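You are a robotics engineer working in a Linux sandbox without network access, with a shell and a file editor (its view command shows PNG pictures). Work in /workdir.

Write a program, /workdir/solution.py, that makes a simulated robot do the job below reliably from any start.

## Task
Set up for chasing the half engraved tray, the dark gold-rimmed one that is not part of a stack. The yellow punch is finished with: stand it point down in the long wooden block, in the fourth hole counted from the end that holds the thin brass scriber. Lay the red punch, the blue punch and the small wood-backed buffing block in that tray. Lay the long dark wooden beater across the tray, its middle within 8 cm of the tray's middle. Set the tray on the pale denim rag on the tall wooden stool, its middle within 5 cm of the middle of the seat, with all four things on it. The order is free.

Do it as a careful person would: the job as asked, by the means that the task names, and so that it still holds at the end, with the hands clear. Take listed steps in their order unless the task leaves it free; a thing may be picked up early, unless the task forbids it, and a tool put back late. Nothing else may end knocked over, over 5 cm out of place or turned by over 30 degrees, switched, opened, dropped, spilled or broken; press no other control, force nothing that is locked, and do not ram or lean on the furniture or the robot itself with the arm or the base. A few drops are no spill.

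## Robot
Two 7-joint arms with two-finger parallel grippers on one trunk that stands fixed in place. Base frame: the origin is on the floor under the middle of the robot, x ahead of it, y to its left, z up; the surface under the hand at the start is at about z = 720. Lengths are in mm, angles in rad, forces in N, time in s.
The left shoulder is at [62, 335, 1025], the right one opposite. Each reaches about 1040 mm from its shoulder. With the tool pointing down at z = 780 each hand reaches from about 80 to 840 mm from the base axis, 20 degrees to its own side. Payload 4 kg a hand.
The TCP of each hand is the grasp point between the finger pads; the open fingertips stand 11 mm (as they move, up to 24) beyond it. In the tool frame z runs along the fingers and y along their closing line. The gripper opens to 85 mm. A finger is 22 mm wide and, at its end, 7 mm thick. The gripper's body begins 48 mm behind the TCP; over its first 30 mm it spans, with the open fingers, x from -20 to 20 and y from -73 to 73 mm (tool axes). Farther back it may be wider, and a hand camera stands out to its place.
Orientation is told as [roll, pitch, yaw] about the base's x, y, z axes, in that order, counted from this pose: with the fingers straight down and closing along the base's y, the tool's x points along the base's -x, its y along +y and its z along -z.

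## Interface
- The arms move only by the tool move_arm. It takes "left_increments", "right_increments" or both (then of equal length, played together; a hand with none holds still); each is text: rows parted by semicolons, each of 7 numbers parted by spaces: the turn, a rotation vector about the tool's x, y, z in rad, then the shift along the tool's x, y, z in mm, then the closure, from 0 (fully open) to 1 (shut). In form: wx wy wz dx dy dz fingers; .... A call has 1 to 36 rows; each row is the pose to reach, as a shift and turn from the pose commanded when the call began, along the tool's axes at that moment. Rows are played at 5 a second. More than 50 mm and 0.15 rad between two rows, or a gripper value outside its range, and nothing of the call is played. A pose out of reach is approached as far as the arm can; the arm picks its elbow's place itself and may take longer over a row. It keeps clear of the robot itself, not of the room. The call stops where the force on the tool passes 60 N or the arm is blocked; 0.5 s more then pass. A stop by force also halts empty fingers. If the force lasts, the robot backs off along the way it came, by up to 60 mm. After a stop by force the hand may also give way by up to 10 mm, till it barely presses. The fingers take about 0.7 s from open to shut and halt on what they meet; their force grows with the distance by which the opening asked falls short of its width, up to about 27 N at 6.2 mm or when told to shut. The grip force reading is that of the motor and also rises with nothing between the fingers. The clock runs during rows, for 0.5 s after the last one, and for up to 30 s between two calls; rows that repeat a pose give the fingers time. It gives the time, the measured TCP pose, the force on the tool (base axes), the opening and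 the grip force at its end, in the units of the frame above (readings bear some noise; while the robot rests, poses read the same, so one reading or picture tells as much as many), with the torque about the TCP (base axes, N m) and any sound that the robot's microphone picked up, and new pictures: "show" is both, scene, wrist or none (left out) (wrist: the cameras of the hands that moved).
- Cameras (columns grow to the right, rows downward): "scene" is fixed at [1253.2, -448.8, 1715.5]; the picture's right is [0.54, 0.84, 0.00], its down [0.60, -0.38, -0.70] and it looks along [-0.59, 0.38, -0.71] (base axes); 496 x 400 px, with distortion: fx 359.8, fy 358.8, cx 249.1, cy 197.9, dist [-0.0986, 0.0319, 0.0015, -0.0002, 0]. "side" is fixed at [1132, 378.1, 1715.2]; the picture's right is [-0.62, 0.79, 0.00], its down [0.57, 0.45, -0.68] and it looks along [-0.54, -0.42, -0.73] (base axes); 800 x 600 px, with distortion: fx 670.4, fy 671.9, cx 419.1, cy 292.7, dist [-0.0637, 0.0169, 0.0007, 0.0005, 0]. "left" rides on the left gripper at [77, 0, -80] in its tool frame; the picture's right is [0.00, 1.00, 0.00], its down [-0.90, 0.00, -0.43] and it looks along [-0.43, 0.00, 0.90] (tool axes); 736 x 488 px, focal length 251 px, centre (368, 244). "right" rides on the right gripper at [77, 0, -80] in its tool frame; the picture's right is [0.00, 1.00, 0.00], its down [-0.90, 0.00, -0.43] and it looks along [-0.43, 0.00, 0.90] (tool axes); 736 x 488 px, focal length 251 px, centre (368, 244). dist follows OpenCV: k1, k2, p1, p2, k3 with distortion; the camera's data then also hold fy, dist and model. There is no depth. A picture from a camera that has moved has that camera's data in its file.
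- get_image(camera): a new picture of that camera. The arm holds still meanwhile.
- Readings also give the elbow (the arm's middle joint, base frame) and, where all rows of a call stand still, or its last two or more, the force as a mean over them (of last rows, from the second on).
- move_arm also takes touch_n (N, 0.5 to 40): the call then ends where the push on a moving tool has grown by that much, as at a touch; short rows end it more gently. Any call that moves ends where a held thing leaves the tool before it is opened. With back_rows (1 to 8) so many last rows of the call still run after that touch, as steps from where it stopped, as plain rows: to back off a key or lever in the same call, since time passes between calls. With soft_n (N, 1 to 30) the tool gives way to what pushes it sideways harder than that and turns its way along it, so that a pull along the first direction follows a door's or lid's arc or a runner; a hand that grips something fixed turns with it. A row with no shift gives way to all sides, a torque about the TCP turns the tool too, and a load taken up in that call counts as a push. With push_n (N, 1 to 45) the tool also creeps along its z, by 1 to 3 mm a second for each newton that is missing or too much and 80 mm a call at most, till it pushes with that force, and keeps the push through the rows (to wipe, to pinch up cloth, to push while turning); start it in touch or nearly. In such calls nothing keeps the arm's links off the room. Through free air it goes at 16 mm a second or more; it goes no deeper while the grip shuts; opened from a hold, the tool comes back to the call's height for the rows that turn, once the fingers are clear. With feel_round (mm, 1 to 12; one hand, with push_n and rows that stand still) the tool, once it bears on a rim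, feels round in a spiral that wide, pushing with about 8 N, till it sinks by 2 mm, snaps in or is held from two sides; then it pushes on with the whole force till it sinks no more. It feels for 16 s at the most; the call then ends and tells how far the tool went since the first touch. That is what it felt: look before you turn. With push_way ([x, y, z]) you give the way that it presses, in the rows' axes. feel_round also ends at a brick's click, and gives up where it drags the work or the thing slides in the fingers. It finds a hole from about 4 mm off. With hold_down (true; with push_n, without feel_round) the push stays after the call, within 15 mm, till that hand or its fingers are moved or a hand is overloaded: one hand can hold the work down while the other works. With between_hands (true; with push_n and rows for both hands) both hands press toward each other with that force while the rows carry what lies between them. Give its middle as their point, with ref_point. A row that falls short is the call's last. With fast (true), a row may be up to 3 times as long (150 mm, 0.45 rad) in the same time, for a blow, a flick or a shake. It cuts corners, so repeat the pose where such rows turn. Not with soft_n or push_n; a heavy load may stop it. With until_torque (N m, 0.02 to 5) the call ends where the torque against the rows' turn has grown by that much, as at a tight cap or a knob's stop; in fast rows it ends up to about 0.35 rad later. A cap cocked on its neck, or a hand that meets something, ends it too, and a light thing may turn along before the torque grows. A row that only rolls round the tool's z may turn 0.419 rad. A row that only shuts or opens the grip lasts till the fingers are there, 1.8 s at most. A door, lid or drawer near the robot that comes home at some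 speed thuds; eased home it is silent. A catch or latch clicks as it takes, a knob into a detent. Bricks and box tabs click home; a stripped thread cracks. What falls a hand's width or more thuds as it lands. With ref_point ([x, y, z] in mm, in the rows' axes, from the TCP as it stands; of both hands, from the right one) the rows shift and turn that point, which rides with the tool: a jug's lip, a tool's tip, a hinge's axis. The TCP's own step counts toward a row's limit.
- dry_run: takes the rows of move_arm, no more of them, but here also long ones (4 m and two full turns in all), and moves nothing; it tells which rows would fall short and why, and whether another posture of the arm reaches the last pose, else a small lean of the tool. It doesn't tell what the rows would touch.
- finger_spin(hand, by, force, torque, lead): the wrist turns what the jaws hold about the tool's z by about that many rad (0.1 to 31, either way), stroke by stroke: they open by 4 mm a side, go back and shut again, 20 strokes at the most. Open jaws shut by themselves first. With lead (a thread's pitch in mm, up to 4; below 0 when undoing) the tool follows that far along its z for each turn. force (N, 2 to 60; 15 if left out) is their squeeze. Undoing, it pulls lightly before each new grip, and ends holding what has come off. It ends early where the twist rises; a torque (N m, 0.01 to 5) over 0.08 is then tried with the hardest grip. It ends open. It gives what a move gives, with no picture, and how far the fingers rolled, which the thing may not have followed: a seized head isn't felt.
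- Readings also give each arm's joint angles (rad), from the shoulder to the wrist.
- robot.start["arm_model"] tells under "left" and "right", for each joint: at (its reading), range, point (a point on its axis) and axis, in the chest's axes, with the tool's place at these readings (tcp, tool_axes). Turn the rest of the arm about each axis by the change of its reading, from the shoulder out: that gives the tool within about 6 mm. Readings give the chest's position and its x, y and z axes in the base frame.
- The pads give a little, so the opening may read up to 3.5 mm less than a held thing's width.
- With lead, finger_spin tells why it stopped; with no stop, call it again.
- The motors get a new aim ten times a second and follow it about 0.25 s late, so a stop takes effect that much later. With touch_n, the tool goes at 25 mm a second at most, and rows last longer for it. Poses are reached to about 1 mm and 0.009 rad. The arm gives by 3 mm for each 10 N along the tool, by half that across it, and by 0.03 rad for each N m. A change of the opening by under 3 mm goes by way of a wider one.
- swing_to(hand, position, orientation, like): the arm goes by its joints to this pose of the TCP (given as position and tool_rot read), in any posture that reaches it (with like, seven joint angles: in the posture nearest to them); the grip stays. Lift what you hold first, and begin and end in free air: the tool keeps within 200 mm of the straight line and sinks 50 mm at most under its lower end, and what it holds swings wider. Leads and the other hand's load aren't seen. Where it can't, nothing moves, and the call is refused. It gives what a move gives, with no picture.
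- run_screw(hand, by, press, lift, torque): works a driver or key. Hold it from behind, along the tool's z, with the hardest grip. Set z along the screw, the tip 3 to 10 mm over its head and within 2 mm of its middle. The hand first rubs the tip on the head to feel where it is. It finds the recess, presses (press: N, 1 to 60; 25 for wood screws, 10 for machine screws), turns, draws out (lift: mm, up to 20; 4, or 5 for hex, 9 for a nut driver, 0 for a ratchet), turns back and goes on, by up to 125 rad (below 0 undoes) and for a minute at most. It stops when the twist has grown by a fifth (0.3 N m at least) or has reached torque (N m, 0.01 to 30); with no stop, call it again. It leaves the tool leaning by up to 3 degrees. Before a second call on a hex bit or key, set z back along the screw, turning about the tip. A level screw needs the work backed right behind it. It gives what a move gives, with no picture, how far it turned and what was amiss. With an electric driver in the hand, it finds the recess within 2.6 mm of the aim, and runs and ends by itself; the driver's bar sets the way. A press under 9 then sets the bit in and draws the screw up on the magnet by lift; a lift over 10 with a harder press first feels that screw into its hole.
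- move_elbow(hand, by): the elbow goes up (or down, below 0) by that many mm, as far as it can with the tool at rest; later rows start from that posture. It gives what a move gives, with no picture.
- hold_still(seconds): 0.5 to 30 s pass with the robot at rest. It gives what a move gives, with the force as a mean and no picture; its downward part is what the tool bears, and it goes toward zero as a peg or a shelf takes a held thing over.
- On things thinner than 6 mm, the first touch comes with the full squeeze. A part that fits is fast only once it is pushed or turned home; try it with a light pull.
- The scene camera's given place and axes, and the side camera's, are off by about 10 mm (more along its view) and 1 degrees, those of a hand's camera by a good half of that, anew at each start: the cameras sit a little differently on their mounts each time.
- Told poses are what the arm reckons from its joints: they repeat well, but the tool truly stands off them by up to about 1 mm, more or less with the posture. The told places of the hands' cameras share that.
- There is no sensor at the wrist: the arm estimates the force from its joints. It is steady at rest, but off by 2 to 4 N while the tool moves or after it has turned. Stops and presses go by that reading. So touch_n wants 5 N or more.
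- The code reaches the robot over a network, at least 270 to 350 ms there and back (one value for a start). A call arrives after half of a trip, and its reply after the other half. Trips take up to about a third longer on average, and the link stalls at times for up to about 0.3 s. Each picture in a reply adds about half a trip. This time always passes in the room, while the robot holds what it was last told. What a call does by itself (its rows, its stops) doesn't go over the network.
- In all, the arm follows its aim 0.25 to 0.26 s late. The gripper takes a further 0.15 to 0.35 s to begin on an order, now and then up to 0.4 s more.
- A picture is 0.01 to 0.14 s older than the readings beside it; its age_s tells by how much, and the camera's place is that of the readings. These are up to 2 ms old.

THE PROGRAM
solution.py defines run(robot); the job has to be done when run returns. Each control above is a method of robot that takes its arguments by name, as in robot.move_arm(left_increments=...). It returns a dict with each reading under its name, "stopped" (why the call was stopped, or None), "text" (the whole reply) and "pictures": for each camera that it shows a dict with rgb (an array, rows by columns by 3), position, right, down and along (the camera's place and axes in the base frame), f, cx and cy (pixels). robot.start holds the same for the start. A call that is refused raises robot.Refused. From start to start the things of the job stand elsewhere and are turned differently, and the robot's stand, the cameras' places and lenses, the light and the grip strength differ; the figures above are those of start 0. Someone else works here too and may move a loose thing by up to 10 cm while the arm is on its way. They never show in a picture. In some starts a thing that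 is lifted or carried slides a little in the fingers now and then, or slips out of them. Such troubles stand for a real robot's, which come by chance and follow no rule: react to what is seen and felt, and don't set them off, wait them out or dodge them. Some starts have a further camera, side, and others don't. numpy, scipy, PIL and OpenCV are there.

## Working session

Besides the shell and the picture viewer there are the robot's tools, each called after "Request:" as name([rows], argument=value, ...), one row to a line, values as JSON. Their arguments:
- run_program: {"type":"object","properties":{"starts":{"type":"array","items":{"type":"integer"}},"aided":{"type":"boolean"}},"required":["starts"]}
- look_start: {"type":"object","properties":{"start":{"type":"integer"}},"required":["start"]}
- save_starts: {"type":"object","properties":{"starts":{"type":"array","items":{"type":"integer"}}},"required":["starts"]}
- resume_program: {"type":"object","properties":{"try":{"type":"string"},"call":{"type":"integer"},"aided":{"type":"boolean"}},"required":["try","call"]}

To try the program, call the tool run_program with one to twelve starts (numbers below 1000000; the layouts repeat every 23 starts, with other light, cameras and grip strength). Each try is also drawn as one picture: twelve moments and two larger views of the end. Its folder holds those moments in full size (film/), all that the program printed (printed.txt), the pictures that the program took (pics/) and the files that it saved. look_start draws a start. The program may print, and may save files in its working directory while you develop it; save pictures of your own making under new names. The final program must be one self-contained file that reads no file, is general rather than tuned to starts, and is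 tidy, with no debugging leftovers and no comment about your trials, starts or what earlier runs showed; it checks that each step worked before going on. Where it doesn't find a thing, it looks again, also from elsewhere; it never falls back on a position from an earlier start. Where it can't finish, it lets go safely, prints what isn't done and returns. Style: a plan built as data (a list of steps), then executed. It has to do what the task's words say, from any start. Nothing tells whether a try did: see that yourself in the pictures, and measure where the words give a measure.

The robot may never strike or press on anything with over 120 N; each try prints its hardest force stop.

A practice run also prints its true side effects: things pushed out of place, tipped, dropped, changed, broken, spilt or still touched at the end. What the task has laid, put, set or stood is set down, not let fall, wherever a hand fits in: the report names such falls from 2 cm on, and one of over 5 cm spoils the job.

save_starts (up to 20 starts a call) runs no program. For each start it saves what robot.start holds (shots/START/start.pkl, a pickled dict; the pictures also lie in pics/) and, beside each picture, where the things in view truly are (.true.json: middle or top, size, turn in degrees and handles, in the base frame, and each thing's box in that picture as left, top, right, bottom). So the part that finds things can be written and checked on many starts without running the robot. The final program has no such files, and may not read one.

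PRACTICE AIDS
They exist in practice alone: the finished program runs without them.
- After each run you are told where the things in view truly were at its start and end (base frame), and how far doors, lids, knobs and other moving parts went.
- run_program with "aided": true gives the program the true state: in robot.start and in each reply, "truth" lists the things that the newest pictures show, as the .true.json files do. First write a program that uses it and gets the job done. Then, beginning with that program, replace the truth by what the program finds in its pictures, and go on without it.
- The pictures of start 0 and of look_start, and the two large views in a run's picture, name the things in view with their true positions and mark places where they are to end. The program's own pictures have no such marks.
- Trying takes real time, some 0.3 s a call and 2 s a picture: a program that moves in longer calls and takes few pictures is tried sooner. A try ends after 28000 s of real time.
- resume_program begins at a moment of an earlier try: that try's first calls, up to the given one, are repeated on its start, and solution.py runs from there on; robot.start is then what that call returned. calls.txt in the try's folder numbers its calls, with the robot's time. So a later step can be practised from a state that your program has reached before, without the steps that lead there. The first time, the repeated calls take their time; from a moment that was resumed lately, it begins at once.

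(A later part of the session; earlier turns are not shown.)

```bash
cd /workdir; sed -n 176,760p src/f_work.py
```

```text
        distance = 380 if name in (TRAY, BEATER) else 300
        return self.look(T[:3, 3], distance + farther, turned, SLANTED if standing(T) else STEEP)

    def spot(self, name, views, near, reach, in_passing=False):
        """Finds a thing in the views and notes its pose. If it is not there, its old pose is in doubt.
        A sighting in passing can confirm a pose or cast doubt on it, but does not settle a new one."""
        scene = self.scene
        sighting, old = find(scene, name, views, near, reach), scene.poses.get(name)
        if sighting is None or not credible(scene, name, sighting):
            scene.doubtful.add(name)
            return False
        score, kind, T = sighting
        same = old is not None and agree(name, old, T)
        if name == BLOCK and old is not None:
            T = T @ level((0, 0, 0), 0 if old[:3, 0] @ T[:3, 0] > 0 else 180)
            scene.block_read &= same
        clearer_stands = in_passing or same and name in (BLOCK, TRAY)
        if not clearer_stands or score > scene.scores[name] - 0.02:
            scene.scores[name], scene.kinds[name], scene.poses[name] = score, kind, T
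        scene.doubtful.discard(name)
        if in_passing and not same:
            scene.doubtful.add(name)
        return True

    def refresh(self, view, sought=()):
        """Finds anew the sought things, and whatever else ought to be in plain view."""
        for name in THINGS:
            if name in self.scene.poses and (name in sought or in_plain_view(self.scene, name, view)):
                self.spot(name, [view], self.scene.place(name), 130, name not in sought and self.scene.knows(name))

    def search(self, name):
        """Makes sure of a thing's pose: looks where it was last, from several sides, then everywhere."""
        scene = self.scene
        if scene.knows(name):
            return
        if name in scene.poses:
            last = scene.poses[name]
            for farther, turned, reach in ((0, 0, 150), (90, -80, 300), (90, 80, 300)):
                view = self.look_at(name, last, farther, turned)
                self.refresh(view)
                if self.spot(name, [view], last[:3, 3], reach):
                    return
        for view in self.outlooks(OUTLOOKS + FURTHER_OUTLOOKS) if name in THINGS else []:
            if glimpse := find(scene, name, [view], TABLE_MIDDLE, TABLE_REACH):
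                with contextlib.suppress(Setback):
                    if self.spot(name, [self.look_at(name, glimpse.pose)], glimpse.pose[:3, 3], 100):
                        return
        raise Impasse(f"the {name} is nowhere to be seen")

    def study_block(self):
        """Looks closely at the block, to tell its ends apart and see what stands in it."""
        scene, views = self.scene, []
        for turned in (-50, 0, -100, 50):
            self.search(BLOCK)
            views.append(self.look(scene.place(BLOCK), 290, turned))
            self.refresh(views[-1], [BLOCK])
            for name in PUNCHES:
                if not scene.knows(name):
                    self.spot(name, views[-1:], scene.place(BLOCK), 150)
            scene.block_read = scene.knows(BLOCK) and read_block(scene, views[-2:])
            if scene.block_read:
                return views
        raise Setback("the scriber's end of the block cannot be told")

    def note_seat(self, views):
        found = find_seat(views)
        if found:
            self.scene.poses[SEAT], self.scene.seat_half = found
        return bool(found)

    def survey(self):
        """Calibrates the hand cameras on the table top and finds the furniture and the things."""
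        scene, body = self.scene, self.body
        views = [body.view(hand, body.robot.start["pictures"][hand]) for hand in HANDS]
        views += self.outlooks(OUTLOOKS)
        calibrate(views)
        scene.stacks, further = find_stacks(views), self.outlooks(FURTHER_OUTLOOKS)
        while not self.note_seat(views[::-1]) and (view := next(further, None)):
            views.append(view)
        for name in THINGS:
            self.spot(name, views[:4], TABLE_MIDDLE, TABLE_REACH)
        if SEAT in scene.poses:
            views.append(self.look(scene.place(SEAT), 380))
        views += self.study_block()
        calibrate(views)
        self.note_seat(views[::-1])
        self.refresh(views[-1], [BLOCK])
        self.search(TRAY)
        scene.bare = scene.place(TRAY)


class Worker(Looker):
    """Takes things and puts them down."""

    def supports(self, kind, T):
        """What a thing rests on, or stands in, at the pose T."""
        centres, radii, obstacles = carry(T, kind.body[:, :3]), kind.body[:, 3], self.scene.obstacles()

        def bears(distance):
            near = distance(centres) - radii
            from_below = distance(centres + UP) - radii > near + 0.6
            return (near < 0).any() if standing(T) else ((near < 4) & from_below).any()

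        return [name for name in ("table", TRAY, BLOCK, SEAT)
                if name != kind.name and name in obstacles and bears(obstacles[name])]

    def room_to_take(self, planner, T, grip):
        """The room that the open hand has round a thing at the pose T, and on its way there."""
        grasp = T @ grip.tool
        if not planner.arm.spans(way_out(grasp)).all():
            return -np.inf
        return planner.room(close_by(grasp), hand_spheres(grip.opening), self.supports(grip.kind, T))

    def room_to_put(self, planner, T, grip):
        """The room that a thing has at the pose T, and the hand as it opens and leaves."""
        grasp, supports = T @ grip.tool, self.supports(grip.kind, T)
        if not planner.arm.spans(way_out(grasp)[:4]).all():
            return -np.inf
        room = planner.room(close_by(grasp), hand_spheres(grip.opening), supports)
        return room if standing(T) else min(room, planner.room(grasp[None], grip.thing(), supports))

    def bringings(self, planner, grip, start, angles, aims):
        """Aims that the held thing can be brought to, each with the route to a pose above it."""
        def routes(grasp):
            for above in over(grasp):
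                onward = np.concatenate([straight(above, grasp, 40), way_out(grasp)[1:4]])
                for route in planner.routes(start, above, angles, grip):
                    if planner.trace(onward, route.angles) is not None:
                        yield route

        for aim in itertools.islice(by_room(aims, lambda aim: self.room_to_put(planner, aim, grip)), 6):
            if route := next(routes(aim @ grip.tool), None):
                yield aim, route

    def plan_taking(self, hand, name, goal, alone=False):
        """A frame of the thing and a grip that serve the goal, with the hand's route to the hover; or None."""
        scene, body = self.scene, self.body
        aims, start = goal.aims(scene, name), body.tool(hand)
        empty, laden = self.planner(hand, alone=alone), self.planner(hand, [name], alone)
        options = [(T, grip) for grip in grips(scene.kinds[name], scene.poses[name], aims[0])
                   if empty.arm.spans(np.array(aims) @ grip.tool).any()
                   for T in frames(name, scene.poses[name], empty.arm.shoulder)]
        at_hand = [(T, grip) for T, grip in options if alike(start, hover(T @ grip.tool), 20, 7)]
        for some in (at_hand, options):
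            for T, grip in itertools.islice(by_room(some, lambda option: self.room_to_take(laden, *option)), 12):
                grasp = T @ grip.tool
                lifted = shifted(grasp, LIFT * UP)
                down_and_up = np.concatenate([way_out(grasp)[::-1], straight(grasp, lifted, 25)])
                for route in empty.routes(start, hover(grasp), body.angles(hand)):
                    angles = laden.trace(down_and_up, route.angles)
                    if angles is not None and next(self.bringings(laden, grip, lifted, angles, aims), None):
                        return T, grip, route
        return None

    def lower(self, hand, goal, beyond, force=TOUCH_N):
        """Lowers the tool toward goal, and a little beyond, until it touches. Gives its height over goal."""
        body = self.body
        near = body.tool(hand)[2, 3] < goal[2, 3] + 12
        if near or not body.line(hand, shifted(goal, 8 * UP), 5, touch_n=max(force, GUARD_N)):
            body.line(hand, shifted(goal, -beyond * UP), 2, touch_n=force)
        return body.tool(hand)[2, 3] - goal[2, 3]

    def withdraw(self, hand, opening):
        """Opens the fingers and takes the hand away from what is between them."""
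        body = self.body
        body.fingers(hand, opening)
        grasp = body.tool(hand)
        rise = straight(entry(grasp), hover(grasp), 25) if body.arms[hand].spans(hover(grasp)) else []
        body.play({hand: np.array([*straight(grasp, entry(grasp), 10), *rise])})

    def close_on(self, hand, T, grip):
        """Brings the open fingers round the thing and shuts them. False if they did not get it."""
        body, grasp = self.body, T @ grip.tool
        if body.line(hand, entry(grasp), 20):
            return False
        if grip.name in PUNCHES and not standing(T):
            # The pads reach a lying punch's middle only just above the ground, so that is felt for.
            if body.line(hand, shifted(grasp, 9 * UP), 5, touch_n=GUARD_N) or self.lower(hand, grasp, 10) > 5:
                return False
            body.line(hand, shifted(body.tool(hand), 2.3 * UP), 5)
        elif body.line(hand, grasp, 5, touch_n=GUARD_N):
            if not alike(body.tool(hand), grasp, 15 if grip.name in (BUFFER, BEATER) else 6, 5):
                return False
        body.fingers(hand, SHUT)
        widths = (grip.width, *np.multiply(grip.kind.half, 2))
        return any(abs(body.gap(hand) - width) < min(6, 0.7 * width) for width in widths)

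    def take(self, name, goal):
        """Picks the thing up in a way that serves the goal. Gives the hand, or None if there is no such way."""
        scene, body = self.scene, self.body
        # A standing punch is held from the side, for which the farther arm has more room.
        sideways = standing(scene.poses[name]) or standing(goal.aims(scene, name)[0])
        for hand in self.free_hands(scene.place(name))[::-1 if sideways else 1]:
            if self.plan_taking(hand, name, goal, alone=True):
                self.park(other(hand))
                if plan := self.plan_taking(hand, name, goal):
                    break
        else:
            return None
        _, grip, route = plan
        body.openings[hand] = grip.opening
        self.travel({hand: route.path})
        self.refresh(body.view(hand), [name])
        plan = scene.knows(name) and self.plan_taking(hand, name, goal)
        if not plan or not alike(body.tool(hand), hover(plan[0] @ plan[1].tool), 20, 7):
            raise Setback(f"the {name} is not where it was seen before")
        T, grip, _ = plan
        body.openings[hand] = grip.opening
        if not self.close_on(hand, T, grip):
            scene.doubtful.add(name)
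            self.withdraw(hand, grip.opening)
            raise Setback(f"the fingers did not get the {name}")
        grip = replace(grip, width=body.gap(hand), opening=min(body.gap(hand) + grip.opening - grip.width, OPEN))
        if name not in PUNCHES:     # the fingers may have been stopped a little short
            grip = replace(grip, tool=inverse(T) @ body.tool(hand))
        body.loads[hand] = Load(grip, T)
        del scene.poses[name]
        body.line(hand, shifted(body.tool(hand), LIFT * UP), 12)
        return hand

    def unload(self, hand, T):
        """Notes that the hand's load has gone to the pose T, which a look has yet to confirm."""
        name = self.body.loads.pop(hand).grip.name
        self.scene.poses[name] = T
        self.scene.doubtful.add(name)

    def carry_to(self, hand, goal):
        """Brings the load above an aim of the goal, confirmed by a picture from there. Gives that aim."""
        scene, body, grip = self.scene, self.body, self.body.loads[hand].grip
        for looks in range(4):
            aims, start, planner = goal.aims(scene, grip.name), body.tool(hand), self.planner(hand)
            below = [aim for aim in aims if any(alike(start, above, 9, 5) for above in over(aim @ grip.tool))]
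            for some in (below, aims):
                choices = list(itertools.islice(self.bringings(planner, grip, start, body.angles(hand), some), 2))
                if choices:
                    break
            else:
                raise Setback(f"there is no free way for the {grip.name}")
            aim, route = min(choices, key=lambda choice: choice[1].cost() + 0.2 * (choice is not choices[0]))
            if looks and some is below:
                return aim
            self.travel({hand: route.path})
            if goal.support is None:
                return aim
            self.refresh(body.view(hand), [goal.support])
            self.search(goal.support)
            if goal.support == BLOCK and not scene.block_read:
                raise Setback("the block is not where it was seen before")
        raise Setback(f"the place for the {grip.name} keeps changing")

    def set_down(self, hand, grasp, force=TOUCH_N, sag=16):
        """Lowers the load until it rests. False unless the tool is then at grasp, or up to sag above it."""
        height = self.lower(hand, grasp, 16)
        if height > 8:      # an end that hangs low touches first
            height = self.lower(hand, grasp, 16, force)
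        return -14 < height < sag

    def insert(self, hand, aim):
        """Lowers the held punch into the hole, feeling for the way in. False if it does not go in."""
        body, grasp = self.body, aim @ self.body.loads[hand].grip.tool

        def probe(trial):
            """Goes over to the trial just above where the tool is, then down. Gives the height it stops at."""
            height = min(body.tool(hand)[2, 3] - grasp[2, 3] + 4, HOLE_DEPTH + 12)
            body.line(hand, shifted(body.tool(hand), 4 * UP), 5)
            body.line(hand, shifted(trial, height * UP), 12)
            body.line(hand, shifted(trial, -12 * UP), 2.5, touch_n=TOUCH_N)
            return body.tool(hand)[2, 3] - grasp[2, 3]

        # A punch that has turned in the fingers has its point farther out or in.
        for outward, aside in ((0, 0), (7, 0), (-7, 0), (0, 5), (0, -5), (14, 0), (-14, 0), (21, 0), (-21, 0)):
            mouth = shifted(grasp, aim[:3, :3] @ (0, aside, outward))
            first = probe(mouth)
            if first < HOLE_DEPTH - 12:
                break
        else:
            return False
        # With the point in, the sleeve may still catch on the hole's edge.
        height = first
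        for angle in np.arange(8) * 135:
            if height < max(3.5, first - 6):
                break
            height = probe(shifted(mouth, 2.8 * heading(angle)))
        if height < 18:
            self.nestle(hand, aim)
        return height < 18
< truncated lines 287-292 >
...] + UP + 7 * corner, turn(np.radians(1.5) * np.cross(UP, corner)) @ tool[:3, :3])
        raised = shifted(tool, UP)
        self.body.play({hand: np.array([raised, *straight(raised, leant, 2), leant, shifted(leant, -corner)])})

    def put(self, hand, goal):
        body, grip = self.body, self.body.loads[hand].grip
        aim = self.carry_to(hand, goal)
        if not (self.insert(hand, aim) if standing(aim) else self.set_down(hand, aim @ grip.tool)):
            body.line(hand, shifted(body.tool(hand), 50 * UP), 8)
            raise Setback(f"the {grip.name} did not come to rest where it should")
        self.unload(hand, aim)
        self.scene.fallen.discard(grip.name)
        self.withdraw(hand, grip.opening)

    def empty_hands(self):
        """Sets down what the hands still hold, and notes what has slipped from them."""
        scene, body = self.scene, self.body
        for hand, load in list(body.loads.items()):
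            grip = load.grip
            for goal in (Back(load.origin), Aside()):
                if hand in body.loads and grip.fills(body.gap(hand)):
                    with contextlib.suppress(Setback):
                        self.park(other(hand))
                    with contextlib.suppress(Setback):
                        self.put(hand, goal)
            if hand in body.loads:
                T = body.tool(hand) @ inverse(grip.tool)
                T = scene.resting(grip.kind, vec(*T[:2, 3], bearing(T[:3, 0]))[None])[0]
                self.unload(hand, T)
                scene.fallen.add(grip.name)
                if grip.fills(body.gap(hand)):
                    with contextlib.suppress(Setback):
                        self.lower(hand, pose((*body.tool(hand)[:2, 3], TABLE), body.tool(hand)[:3, :3]), 0)
                    self.withdraw(hand, grip.opening)

    def plan_loosening(self, hand, name):
        """A pose with the fingertips on the thing, the route to its hover, and a pull to where it can be taken;
        or None."""
        kind, T = self.scene.kinds[name], self.scene.poses[name]
        empty, beside = self.planner(hand), self.planner(hand, [name])
        for pull in pulls(name, T):
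            moved = shifted(T, pull)
            slides = beside.room(straight(shifted(T, 4 * UP), shifted(moved, 4 * UP), 10), kind.body) > -3
            if slides and any(self.room_to_take(beside, moved, grip) > 3 for grip in grips(kind, moved, moved)):
                for press in presses(kind):
                    first, last = T @ press, moved @ press
                    way = np.concatenate([way_out(first)[::-1], straight(first, last, 20), way_out(last)])
                    if beside.room(way, hand_spheres(SHUT)) > LEAST_ROOM:
                        for route in empty.routes(self.body.tool(hand), way[0], self.body.angles(hand)):
                            if beside.trace(way, route.angles) is not None:
                                return first, route, pull
        return None

    def loosen(self, name):
        """Drags a lying thing, under the shut fingertips, away from what hems it in. False if that cannot be done."""
        scene, body = self.scene, self.body
        for hand in self.free_hands(scene.place(name)):
            self.park(other(hand))
            if not standing(scene.poses[name]) and (plan := self.plan_loosening(hand, name)):
                press, route, pull = plan
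                body.openings[hand] = SHUT
                self.travel({hand: np.concatenate([route.path, straight(hover(press), entry(press), 20)])})
                scene.doubtful.add(name)
                if abs(self.lower(hand, press, 8)) < 6:
                    body.line(hand, shifted(body.tool(hand), pull), 5, push_n=TOUCH_N)
                    scene.poses[name] = shifted(scene.poses[name], pull)
                self.withdraw(hand, SHUT)
                return True
        return False

    def bring(self, name, goal):
        """Brings a thing to its goal, or else to a place from which it can be taken better. False if neither works."""
        for stage in (goal, Aside()):
            if hand := self.take(name, stage):
                self.put(hand, stage)
                return True
        return self.loosen(name)

    def perform(self, name, goal):
        """One try at a step: makes sure where things are, moves the thing, and looks at the result."""
        scene = self.scene
        for hand in HANDS:
            if strain(self.body.angles(hand)) > 3:
                self.park(hand)
        self.search(goal.support)
        self.search(name)
        if not scene.block_read:
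            self.study_block()
        if not is_done(scene, name, goal):
            if not self.bring(name, goal):
                scene.fallen.discard(name)      # if it fell into its place, it may stay there
                raise Impasse(f"no hand can bring the {name} to its place")
            self.refresh(self.look_at(name, scene.poses[name]), [name])


class Porter(Worker):
    """Also carries the tray, which takes both hands."""

    def flight(self, start, aim):
        """A free, level path for the laden tray from start to above aim, or None."""
        scene, laden = self.scene, [TRAY, *self.scene.riders()]
        balls = np.vstack([carry_spheres(scene.poses[name], scene.kinds[name].body) for name in laden])
        planner, top = self.planner("left", laden, alone=True), max(start[2, 3], aim[2, 3]) + TRAY_LIFT
        for aside in ((40, 0), (0, 0), (-50, -30), (-100, -60)):
            path = np.concatenate([start[None], sweep(start, start[:3, 3] + 24 * UP, 6)])
            # It comes in from higher up, in case it hangs low in the fingers as it passes the seat's edge.
            up = sweep(path[-1], vec(*start[:2, 3] + aside, top + 40), TRAY_PACE)
            across = sweep(up[-1], vec(*aim[:2, 3], top), TRAY_PACE, yaw=np.radians(bearing(aim[:3, 0])))
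            path = np.concatenate([path, up, across])
            if planner.airy(start, path[1:], carry_spheres(inverse(start), balls), 12):
                return path
        return None

    def holds(self, hand, start, flights):
        """For each flight, the best pinch with which the hand can follow it and the route to that pinch; or None."""
        body, options = self.body, pinches(hand)
        empty, beside = self.planner(hand, alone=True), self.planner(hand, [TRAY], alone=True)
        laden = self.planner(hand, [TRAY, *self.scene.riders()], alone=True)

        @functools.cache
        def room(grip):
            return self.room_to_take(beside, start, grip)

        @functools.cache
        def routes(grip):
            return empty.routes(body.tool(hand), lookout(start @ grip.tool), body.angles(hand))

        def whole_way(pinch, flight):
            path = pinch.path(flight, pinch.grip.tool)
            down = shifted(path[-1], -TRAY_LIFT * UP)
            return np.concatenate([way_in(path[0]), path, straight(path[-1], down, 25), way_out(down)[1:4]])

        def best(flight):
            ways = ((pinch, whole_way(pinch, flight)) for pinch in by_room(options, lambda pinch: room(pinch.grip)))
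            ways = ((pinch, way) for pinch, way in ways
                    if laden.arm.spans(way).all() and laden.room(way, hand_spheres(22), ["table", SEAT]) > 5)
            for pinch, way in itertools.islice(ways, 10):
                for route in routes(pinch.grip):
                    if laden.trace(way, route.angles) is not None:
                        return pinch, route
            return None

        return [best(flight) for flight in flights]

    def plan_carrying(self, goal):
        """An aim of the goal and, for each hand, a pinch and the route to it; or None."""
        start = level(self.scene.place(TRAY))
        flights = [(aim, self.flight(start, aim)) for aim in goal.aims(self.scene, TRAY)]
        flights = [(aim, flight) for aim, flight in flights if flight is not None]
        holds = [self.holds(hand, start, [flight for _, flight in flights]) for hand in HANDS]
        plans = [(aim, dict(zip(HANDS, pair))) for (aim, _), *pair in zip(flights, *holds) if all(pair)]
        return min(plans, key=lambda plan: sum(pinch.cost for pinch, _ in plan[1].values()), default=None)

    def pinch(self, hand, grip, route):
        """Closes a hand on the rim, after a look from above it."""
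        scene, body, expected = self.scene, self.body, self.scene.place(TRAY)
        body.openings[hand] = grip.opening
        self.travel({hand: route.path})
        self.refresh(body.view(hand), [TRAY])
        if not scene.knows(TRAY) or flat_distance(scene.place(TRAY), expected) > 12:
            raise Setback("the tray is not where it was seen before")
        if not self.close_on(hand, level(scene.place(TRAY)), grip):
            scene.doubtful.add(TRAY)
            self.withdraw(hand, grip.opening)
            raise Setback("the fingers did not get the tray")

    def fly(self, aim, pinched):
        """Carries the pinched tray to aim and sets it down. If that fails, it goes back down where it came from."""
        scene, body, start = self.scene, self.body, level(self.scene.place(TRAY))
        flight, laden = self.flight(start, aim), [TRAY, *scene.riders()]
        if flight is None:
            raise Setback("there is no free way for the tray")
        paths = {hand: pinch.path(flight, inverse(start) @ body.tool(hand))[1:] for hand, pinch in pinched.items()}
        for hand, path in paths.items():
            if self.planner(hand, laden, alone=True).trace(path, body.angles(hand)) is None:
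                raise Setback(f"the {hand} arm could not follow the tray from the posture that it is in")
        body.loads = {hand: Load(pinch.grip, start) for hand, pinch in pinched.items()}
        scene.doubtful.update(laden, PUNCHES)       # the hands pass close by the block, too
        try:
            self.travel(paths)
            if not self.set_down("left", shifted(body.tool("left"), -TRAY_LIFT * UP), FIRM_N, TRAY_LIFT):
                raise Setback("the tray did not come to rest where it should")
        except Setback:
            if not all(pinch.grip.fills(body.gap(hand)) for hand, pinch in pinched.items()):
                scene.fallen.update(laden)
            body.loads = {}
            reached = np.linalg.norm(paths["left"][:, :3, 3] - body.tool("left")[:3, 3], axis=1).argmin()
            back = {hand: path[reached::-1] for hand, path in paths.items()}
            if not body.play({hand: path[:-18] for hand, path in back.items()}):
                body.play({hand: path[-18:] for hand, path in back.items()}, touch_n=2 * FIRM_N)
            raise
        finally:
            body.loads = {}
        scene.poses.update({name: aim @ inverse(start) @ scene.poses[name] for name in laden})
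        scene.fallen.discard(TRAY)

    def drag(self, hand):
        """Slides the tray toward one hand, away from what hems in the other. False if that cannot be done."""
        scene, body, start = self.scene, self.body, level(self.scene.place(TRAY))
        laden = [TRAY, *scene.riders()]
        empty, beside, free = (self.planner(hand, without) for without in ([], [TRAY], laden))
        options = sorted({pinch.grip for pinch in pinches(hand)}, key=lambda grip: tuple(grip.tool[0, ::-1]))
        for grip in by_room(options, lambda grip: self.room_to_take(beside, start, grip)):
            grasp, pull = start @ grip.tool, 60 * heading(bearing(grip.tool[:3, 3]))
            way = np.concatenate([way_in(grasp), way_out(shifted(grasp, pull))])
            if free.room(shifted(start, pull)[None], KINDS[TRAY].body, ["table"]) > AMPLE_ROOM:
                for route in empty.routes(body.tool(hand), lookout(grasp), body.angles(hand)):
                    if free.trace(way, route.angles) is not None:
                        self.pinch(hand, grip, route)
                        scene.poses.update({name: shifted(scene.poses[name], pull) for name in laden})
                        scene.doubtful.update(laden)
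                        body.line(hand, shifted(body.tool(hand), pull), 5, touch_n=2 * FIRM_N)
                        self.withdraw(hand, grip.opening)
                        return True
        return False

    def bring(self, name, goal):
        if name != TRAY:
            return super().bring(name, goal)
        self.park("right")
        plan, pinched = self.plan_carrying(goal), {}
        if plan is None:
            return flat_distance(self.scene.place(TRAY), self.scene.bare) < 140 and any(map(self.drag, HANDS[::-1]))
        try:
            for hand, (pinch, route) in plan[1].items():
                self.pinch(hand, pinch.grip, route)
                pinched[hand] = pinch
            self.fly(plan[0], pinched)
        finally:
            for hand, pinch in reversed(pinched.items()):
                self.withdraw(hand, pinch.grip.opening)
        return True


# ------------------------------------------------------------------ the job

# The blue punch leaves the block first, to make room for the fingers at the fourth hole.
PLAN = [
    (BLUE, InTray(aside=-90)),
    (YELLOW, InHole(number=4)),
    (RED, InTray(aside=-48)),
    (BUFFER, InTray(aside=72)),
    (BEATER, AcrossTray(within=60)),
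    (TRAY, OnSeat(within=35)),
]
ATTEMPTS = 12


def is_done(scene, name, goal):
    """A thing that fell is not done even where it fell into its place: it is to be set down there."""
    return scene.knows(name) and scene.knows(goal.support) and name not in scene.fallen and goal.met(scene, name)


def attempt(worker, action, *arguments):
    """Runs an action. Gives None, or the setback after telling it and emptying the hands."""
    try:
        return action(*arguments)
    except Setback as setback:
        print(f"Setback: {setback}.")
        with contextlib.suppress(Setback):
            worker.empty_hands()
        return setback


def execute(worker, plan):
    """Always takes up the first step that is not done. One that is at an impasse even after a fresh look
    waits until another is done."""
    scene, attempts, impasses = worker.scene, collections.Counter(), collections.Counter()
    while steps := [(name, goal) for name, goal in plan
                    if not is_done(scene, name, goal) and attempts[name] < ATTEMPTS and impasses[name] < 2]:
        name, goal = steps[0]
        attempts[name] += 1
        if isinstance(attempt(worker, worker.perform, name, goal), Impasse):
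            impasses[name] += 1
            scene.doubtful.add(name)
        elif is_done(scene, name, goal):
            impasses.clear()


def run(robot):
    worker = Porter(robot)
    if any(attempt(worker, worker.survey) is None for _ in range(2)):
        execute(worker, PLAN)
    for hand in HANDS:
        attempt(worker, worker.park, hand)
    left_over = [f"Not done: the {name} was not seen to {goal.words}."
                 for name, goal in PLAN if not is_done(worker.scene, name, goal)]
    print("\n".join(left_over) or "Done.")
```

```bash
cd /workdir; cat src/e_goals.py; cat t44.py fall.sh mk.sh; cat fake.py
```

```text
# ------------------------------------------------------------------ grips

FINGER_HALF_WIDTH, FINGER_THICKNESS = 11.0, 7.0


@dataclass(frozen=True, eq=False)
class Grip:
    kind: Kind
    tool: np.ndarray    # the tool's pose in the thing's frame
    width: float        # of the thing between the pads
    opening: float      # of the fingers before and after

    @property
    def name(self):
        return self.kind.name

    def thing(self):
        """The held thing as spheres in the tool frame."""
        return carry_spheres(inverse(self.tool), self.kind.body)

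    def holding(self):
        return np.vstack([hand_spheres(self.width), self.thing()])

    def fills(self, gap):
        return 0.4 * self.width < gap < self.width + 20


def top_grip(kind, yaw, lean, above, along=0.0, slack=24.0, cant=0.0):
    """Fingers that straddle the thing at `along`, their lowest corner `above` its underside.
    They lean within the plane of the pads, and cant out of it to keep clear of something that stands alongside."""
    length, width, thickness = kind.half
    width, axes = 2 * (length if yaw % 180 else width), leaning(yaw, lean) @ about("x", cant)
    corner = np.abs(axes[2, :2]) @ (FINGER_HALF_WIDTH, (width + slack) / 2 + FINGER_THICKNESS)
    tips = vec(along, 0, above - thickness + corner)
    tips[:2] += min(thickness, 10) * axes[:2, 2]
    return Grip(kind, pose(tips - finger_reach(width) * axes[:, 2], axes), width, min(width + slack, OPEN))


def grips(kind, T, aim):
    """The ways to take a thing that is at the pose T and is to end like the pose aim, best first."""
    if standing(T):
        return [top_grip(kind, 180, -lean, -4, along=-10) for lean in (26, 18, 35)]
    if standing(aim):
        return [top_grip(kind, 180, -lean, 1, along=-10) for lean in (18, 26, 12)]
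    if kind.name in PUNCHES:
        ways = ((0, 24, 0), (0, 12, 0), (-28, 12, 0), (18, 12, 0), (0, 10, 11), (0, 10, -11))
        return [top_grip(kind, yaw, lean, 1, *way) for way in ways for lean in (0, 15, -15, 30, 50) for yaw in (0, 180)]
    if kind.name == BUFFER:
        return [top_grip(kind, yaw, lean, 2 * kind.half[2] - 28, 0, slack) for slack in (24, 12)
                for lean in (0, -15, 15, -28, 28, 50) for yaw in (0, 90)]
    return [top_grip(kind, 0, lean, 2 * kind.half[2] - 25, along, 18)
            for along in (0, 15, -15) for lean in (0, 20, 45, 52, 58)]


def presses(kind):
    """Poses of the tool, in a lying thing's frame, with the shut fingertips on top of it."""
    height = kind.half[2] + finger_reach(SHUT)
    return [pose((0, aside, height), leaning(yaw, 0)) for aside in (0, 3, -3) for yaw in (0, 180)]


def pulls(name, T):
    """Shifts by which a thing at the pose T may be dragged, the short ones first. A punch would roll if dragged
    sideways, and nothing is dragged close to the table's near edge."""
    ways = bearing(T[:3, 0]) + np.arange(0, 360, 180 if name in PUNCHES else 45)
    shifts = [length * heading(way) for length in (40, 55, 80, 120, 175) for way in ways]
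    return [shift for shift in shifts if shift[0] > min(-10, 380 - T[0, 3])]


@dataclass(frozen=True)
class Pinch:
    """A grip that lies flat on the tray's sloping wall. The wrists must be wide apart while the tray is near
    and closer together when it is far, so the pads may swivel on the wall along the way."""
    grip: Grip
    swivel: np.ndarray  # a rotation vector in the tool frame
    cost: float

    def path(self, flight, tool):
        """The poses of a tool that starts at `tool` in the tray's frame, while the tray follows the flight."""
        gone = np.linalg.norm(flight[:, :2, 3] - flight[0, :2, 3], axis=1)
        pads, turns = pose((0, 0, 5)), np.tile(np.eye(4), (len(flight), 1, 1))
        turns[:, :3, :3] = Rotation.from_rotvec(np.outer(gone / gone[-1], self.swivel)).as_matrix()
        return flight @ tool @ pads @ turns @ inverse(pads)


def pinches(hand):
    """The ways for a hand to hold its side of the tray, best first: across from the other hand, with little swivel."""
    sign, found = 1 if hand == "left" else -1, []
    for side, skew, roll in itertools.product(range(70, 127, 4), range(-10, 41, 10), (0, 180)):
        axes = leaning(180, 53) @ about("z", 90) @ about("y", -sign * skew) @ about("z", roll)
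        grip = Grip(KINDS[TRAY], level((0, 0, 0), sign * side) @ pose((152, 0, 12), axes), 3.5, 22)
        for swivel in range(0, min(43 - skew, 33), 6):
            cost = abs(side - 90) + 1.2 * swivel + 0.25 * abs(skew)
            found.append(Pinch(grip, about("z", roll) @ np.radians([0, -sign * swivel, 0]), cost))
    return sorted(found, key=lambda pinch: pinch.cost)


def rolled(T, facing):
    """The frames of a standing punch, all round its own axis, beginning with the one that faces that bearing."""
    tilt = pose(T[:3, 3], turn(np.cross(-UP, T[:3, 0])))
    return [tilt @ upright((0, 0, 0), yaw) for yaw in fanned(facing, 15, 11)]


def frames(name, T, shoulder):
    """The frames that describe a thing's pose equally well."""
    if name in PUNCHES:
        return rolled(T, bearing(shoulder - T[:3, 3])) if standing(T) else [T]
    return [T, T @ level((0, 0, 0), 180)]


# ------------------------------------------------------------------ goals
# A goal gives the poses that would meet it, best first, and tells whether the scene meets it.

def turned_at(places, yaws):
    """The spots (x, y, yaw) at each of the places with each of the yaws."""
    return np.array([(x, y, yaw) for x, y, _ in places for yaw in yaws])


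@dataclass(frozen=True)
class InTray:
    """Things lie side by side along the line from the robot, so that the beater's line hides none of them."""
    aside: float    # to the left of the tray's middle
    support, words = TRAY, "lie in the tray"

    def aims(self, scene, name):
        ahead, half = bearing(scene.place(TRAY)), scene.kinds[name].half[:2]
        spots = [xy for xy in area(fanned(0, 14, 4), fanned(self.aside, 6, 28))
                 if np.hypot(*(np.abs(xy[:2]) + half)) < TRAY_FLOOR_RADIUS + 3]
        hidden = KINDS[BEATER].half[1] + half[1]
        spots.sort(key=lambda xy: np.hypot(2 * xy[0], xy[1] - self.aside) + 100 * (abs(xy[1]) < hidden))
        places = carry(level(scene.place(TRAY), ahead), spots)
        return scene.resting(scene.kinds[name], turned_at(places, (ahead, ahead + 180)))

    def met(self, scene, name):
        place, tray = scene.place(name), scene.place(TRAY)
        return flat_distance(place, tray) < TRAY_FLOOR_RADIUS + 15 and abs(place[2] - tray[2]) < 25


@dataclass(frozen=True)
class InHole:
    number: int
    support, words = BLOCK, "stand point down in its hole"

    def aims(self, scene, name):
        return rolled(upright(scene.hole(self.number) + (KINDS[name].half[0] - HOLE_DEPTH) * UP, 0), 200)

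    def met(self, scene, name):
        return standing(scene.poses[name]) and flat_distance(scene.place(name), scene.hole(self.number)) < 15


@dataclass(frozen=True)
class OnSeat:
    within: float
    support, words = SEAT, "stand on the middle of the seat"

    def aims(self, scene, name):
        middle = scene.place(SEAT) + KINDS[name].half[2] * UP
        return [level(middle, yaw) for yaw in fanned(0, 10, 3)]

    def met(self, scene, name):
        place, seat = scene.place(name), scene.place(SEAT)
        return place[2] > seat[2] and flat_distance(place, seat) < self.within


@dataclass(frozen=True)
class AcrossTray:
    within: float
    support, words = TRAY, "lie across the tray"

    def aims(self, scene, name):
        tray = scene.place(TRAY)
        middle = tray + (KINDS[TRAY].half[2] + scene.kinds[name].half[2]) * UP
        return [level(middle, bearing(tray) + yaw + flip) @ pose((0, aside, 0))
                for yaw in fanned(0, 15, 6) for aside in fanned(0, 12, 4) for flip in (0, 180)]

    def met(self, scene, name):
        T, tray = scene.poses[name], scene.place(TRAY)
        ends = carry(T, [(side * KINDS[name].half[0], 0, 0) for side in (-1, 1)])
        return (flat_distance(T[:3, 3], tray) < self.within and T[2, 3] > tray[2]
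                and min(flat_distance(end, tray) for end in ends) > TRAY_RADIUS - 4)


@dataclass(frozen=True)
class Aside:
    """A free place on the table, between the arms, from which a thing can be taken anew."""
    support = None

    def aims(self, scene, name):
        places = area(fanned(scene.bare[0], 40, 1), fanned(scene.bare[1], 40, 1))
        return scene.resting(scene.kinds[name], turned_at(places, (-45, 135, -20, 160, -70, 110)))


@dataclass(frozen=True)
class Back:
    """The place that a thing was taken from."""
    origin: np.ndarray
    support = None

    def aims(self, scene, name):
        return [self.origin]


import sys; sys.argv=sys.argv[:1]+sys.argv[1:]
exec(open('fake.py').read().split("if __name__")[0])
_t=Mover.travel
def travel(s,paths):
    for h,p in paths.items():
        q=s.body.angles(h); a=s.body.arms[h]; qs=[q]
        for T in p: q,_=a.follow(T,q); qs.append(q)
        qs=np.array(qs); lim=((qs[1:]<=a.limits[:,0]+1e-3)|(qs[1:]>=a.limits[:,1]-1e-3)).sum(axis=0)
        print(' ',h[0],sys._getframe(2).f_code.co_name,len(p),p[-1][:3,3].round(),q,'strain %.1f step %.2f'%(strain(q),np.abs(np.diff(qs,axis=0)).max()),lim if lim.any() else '')
    _t(s,paths)
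Mover.travel=travel
for n in sys.argv[1:]: go(int(n))
cd /workdir; (timeout 550 python fake.py 0 1 2 3 4 5 6 7 8 9 10 11 > /tmp/f1.txt 2>&1 & timeout 550 python fake.py 12 13 14 15 16 17 18 19 20 21 22 > /tmp/f2.txt 2>&1; wait); cat /tmp/f1.txt /tmp/f2.txt | grep -v Done | uniq -c | cut -c7- | sed 's/ az/ /g;s/calls=[0-9]* //'
#!/bin/sh
cd /workdir; cat src/[a-f]_*.py log.py > solution.py
import glob, sys, time, pickle
exec(''.join(open(f).read() for f in sorted(glob.glob('/workdir/src/[a-f]_*.py'))))
from util import truth, start
np.set_printoptions(precision=2,suppress=True,linewidth=170)
class Fake:
    class Refused(Exception): pass
    def __init__(s,n):
        s.start=start(n); s.arms={h:Arm(s.start,h) for h in HANDS}; s.q={h:vec(*s.start[h+'_joint angles']) for h in HANDS}
        for a in s.arms.values(): a.limits=a.limits+np.outer(JOINT_MARGINS,(-1,1))*0.7
        s.gap={h:85. for h in HANDS}; s.clock=0; s.calls=0; s.width=0; s.start=dict(s.start,**s.read()); s.qs=[]
    def read(s):
        r=dict(stopped=None,clock=s.clock,text='')
        for h in HANDS:
            T=s.arms[h].forward(s.q[h])[0]
            r.update({h+'_position':T[:3,3],h+'_tool_rot':Rotation.from_matrix(T[:3,:3]@TOOL_DOWN.T).as_euler('xyz'),h+'_joint angles':s.q[h],h+'_finger_gap':s.gap[h]})
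        return r
    def swing_to(s,hand,position,orientation,like):
        a=s.arms[hand]; q=vec(*like); LOG.append('sw')
        if VERB: print('  swing',hand,s.q[hand],'->',q)
        s.q[hand]=q; s.clock+=2; return s.read()
    def move_arm(s,touch_n=None,**kw):
        s.calls+=1
        for h in HANDS:
            if h+'_increments' in kw:
                rows=np.array([r.split() for r in kw[h+'_increments'].split(';')],float); T0=s.arms[h].forward(s.q[h])[0]; prev=np.eye(4)
                for r in rows:
                    D=pose(r[3:6],turn(r[:3]))
                    if not alike(prev,D,50,8.59): LOG.append('REFUSED'); raise s.Refused('long row')
                    prev=D
                    q,ok=s.arms[h].follow(T0@D,s.q[h])
                    if not ok: LOG.append('LIMIT')
                    s.q[h]=q
                s.gap[h]=max(85*(1-r[6]),s.width if r[6]==1 else 0); dt=0.2*len(rows)+0.85
        s.clock+=dt
        return s.read()
def setup(w,n,jig=None):
    sc=w.scene; T=truth(n); C=vec(*T['half']['centre'])
    sc.poses={TRAY:level(C),BLOCK:level(C+(0,300,0),90),YELLOW:level(T['yellow']['centre'],0),RED:level(C+(-188,220,-14.5),0),BLUE:upright(C+(0,360,35),0),
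      BUFFER:level(T['felt']['centre'],T['felt']['yaw']),BEATER:level(T['wooden']['centre'],T['wooden']['yaw']),SEAT:level(C+(402,222,335),28)}
    sc.seat_half=(190,115); sc.stacks=[vec(C[0]+133,C[1]+625,1010)]; sc.block_read=True; sc.bare=C
    sc.tools=[pose((-100,0,21-34),turn(np.radians([0,10,0])))@upright((0,0,79),0),upright((-60,0,39),0)]
    if jig: jig(sc)
class W(Porter):
    def survey(s):
        list(s.outlooks(OUTLOOKS))
        setup(s,N,JIG); s.look(s.scene.place(SEAT),380); s.look(s.scene.place(BLOCK),290,-50)
    def refresh(s,view,sought=()): s.scene.doubtful.clear()
    def spot(s,name,*a): s.scene.doubtful.discard(name); return True
    def lower(s,hand,goal,*a): s.body.line(hand,goal,5); return 0
    def close_on(s,hand,T,grip):
        s.body.robot.width=grip.width; r=Worker.close_on(s,hand,T,grip); z=s.body.tool(hand)[:3,2]
        if grip.name!=TRAY: LOG.append('%s %s az%.0f/l%.0f'%(grip.name[:4],hand[0],bearing(s.body.tool(hand)[:3,0] if z[2]<-0.99 else z),np.degrees(np.arccos(min(1,-z[2])))))
        if VERB: print('  take',LOG[-1],T[:3,3],s.body.angles(hand),'t=%.0f cpu=%.1f'%(s.body.robot.clock,time.time()-T0))
        return r
    def unload(s,hand,T):
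        z=s.body.tool(hand)[:3,2]; pass
        LOG.append('>%.0f'%bearing(s.body.tool(hand)[:3,0] if z[2]<-0.99 else z))
        if VERB: print('  put ',T[:3,3],LOG[-1],carry(inverse(level(s.scene.place(TRAY),bearing(s.scene.place(TRAY)))),T[:3,3]) if TRAY in s.scene.poses else '',s.body.angles(hand),'t=%.0f cpu=%.1f'%(s.body.robot.clock,time.time()-T0))
        Worker.unload(s,hand,T)
    def plan_carrying(s,goal):
        t=time.time(); r=Porter.plan_carrying(s,goal)
        def d(p):
            T=p.grip.tool; side=bearing(T[:3,3]); L=about('z',-side)@T[:3,:3]
            return 'side%.0f/sk%.0f/sw%.0f/%s'%(side,np.degrees(np.arcsin(-L[1,2])),np.degrees(np.linalg.norm(p.swivel)),'out' if L[0,0]>0.01 else 'in' if L[0,0]<-0.01 else 'y%+.0f'%L[1,0])
        LOG.append('[%.0fs d=%.0f %s]'%(time.time()-t,bearing(r[0][:3,0]),' '.join(d(p) for p,_ in r[1].values())) if r else 'NOPLAN'); return r
Body.view=lambda *a:1
RealWorker=Worker
def go(n,jig=None,verb=False):
    global N,JIG,VERB,LOG,T0,Worker
    N,JIG,VERB,LOG,T0=n,jig,verb,[],time.time(); r=Fake(n)
    g=dict(globals(),Porter=W); import types; types.FunctionType(run.__code__,g)(r)
    print(n,'t=%.0f calls=%d cpu=%.0f'%(r.clock,r.calls,time.time()-T0),*LOG)
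if __name__=='__main__':
    a=list(map(int,sys.argv[1:]))
    for n in a: go(n,verb=len(a)==1)
```

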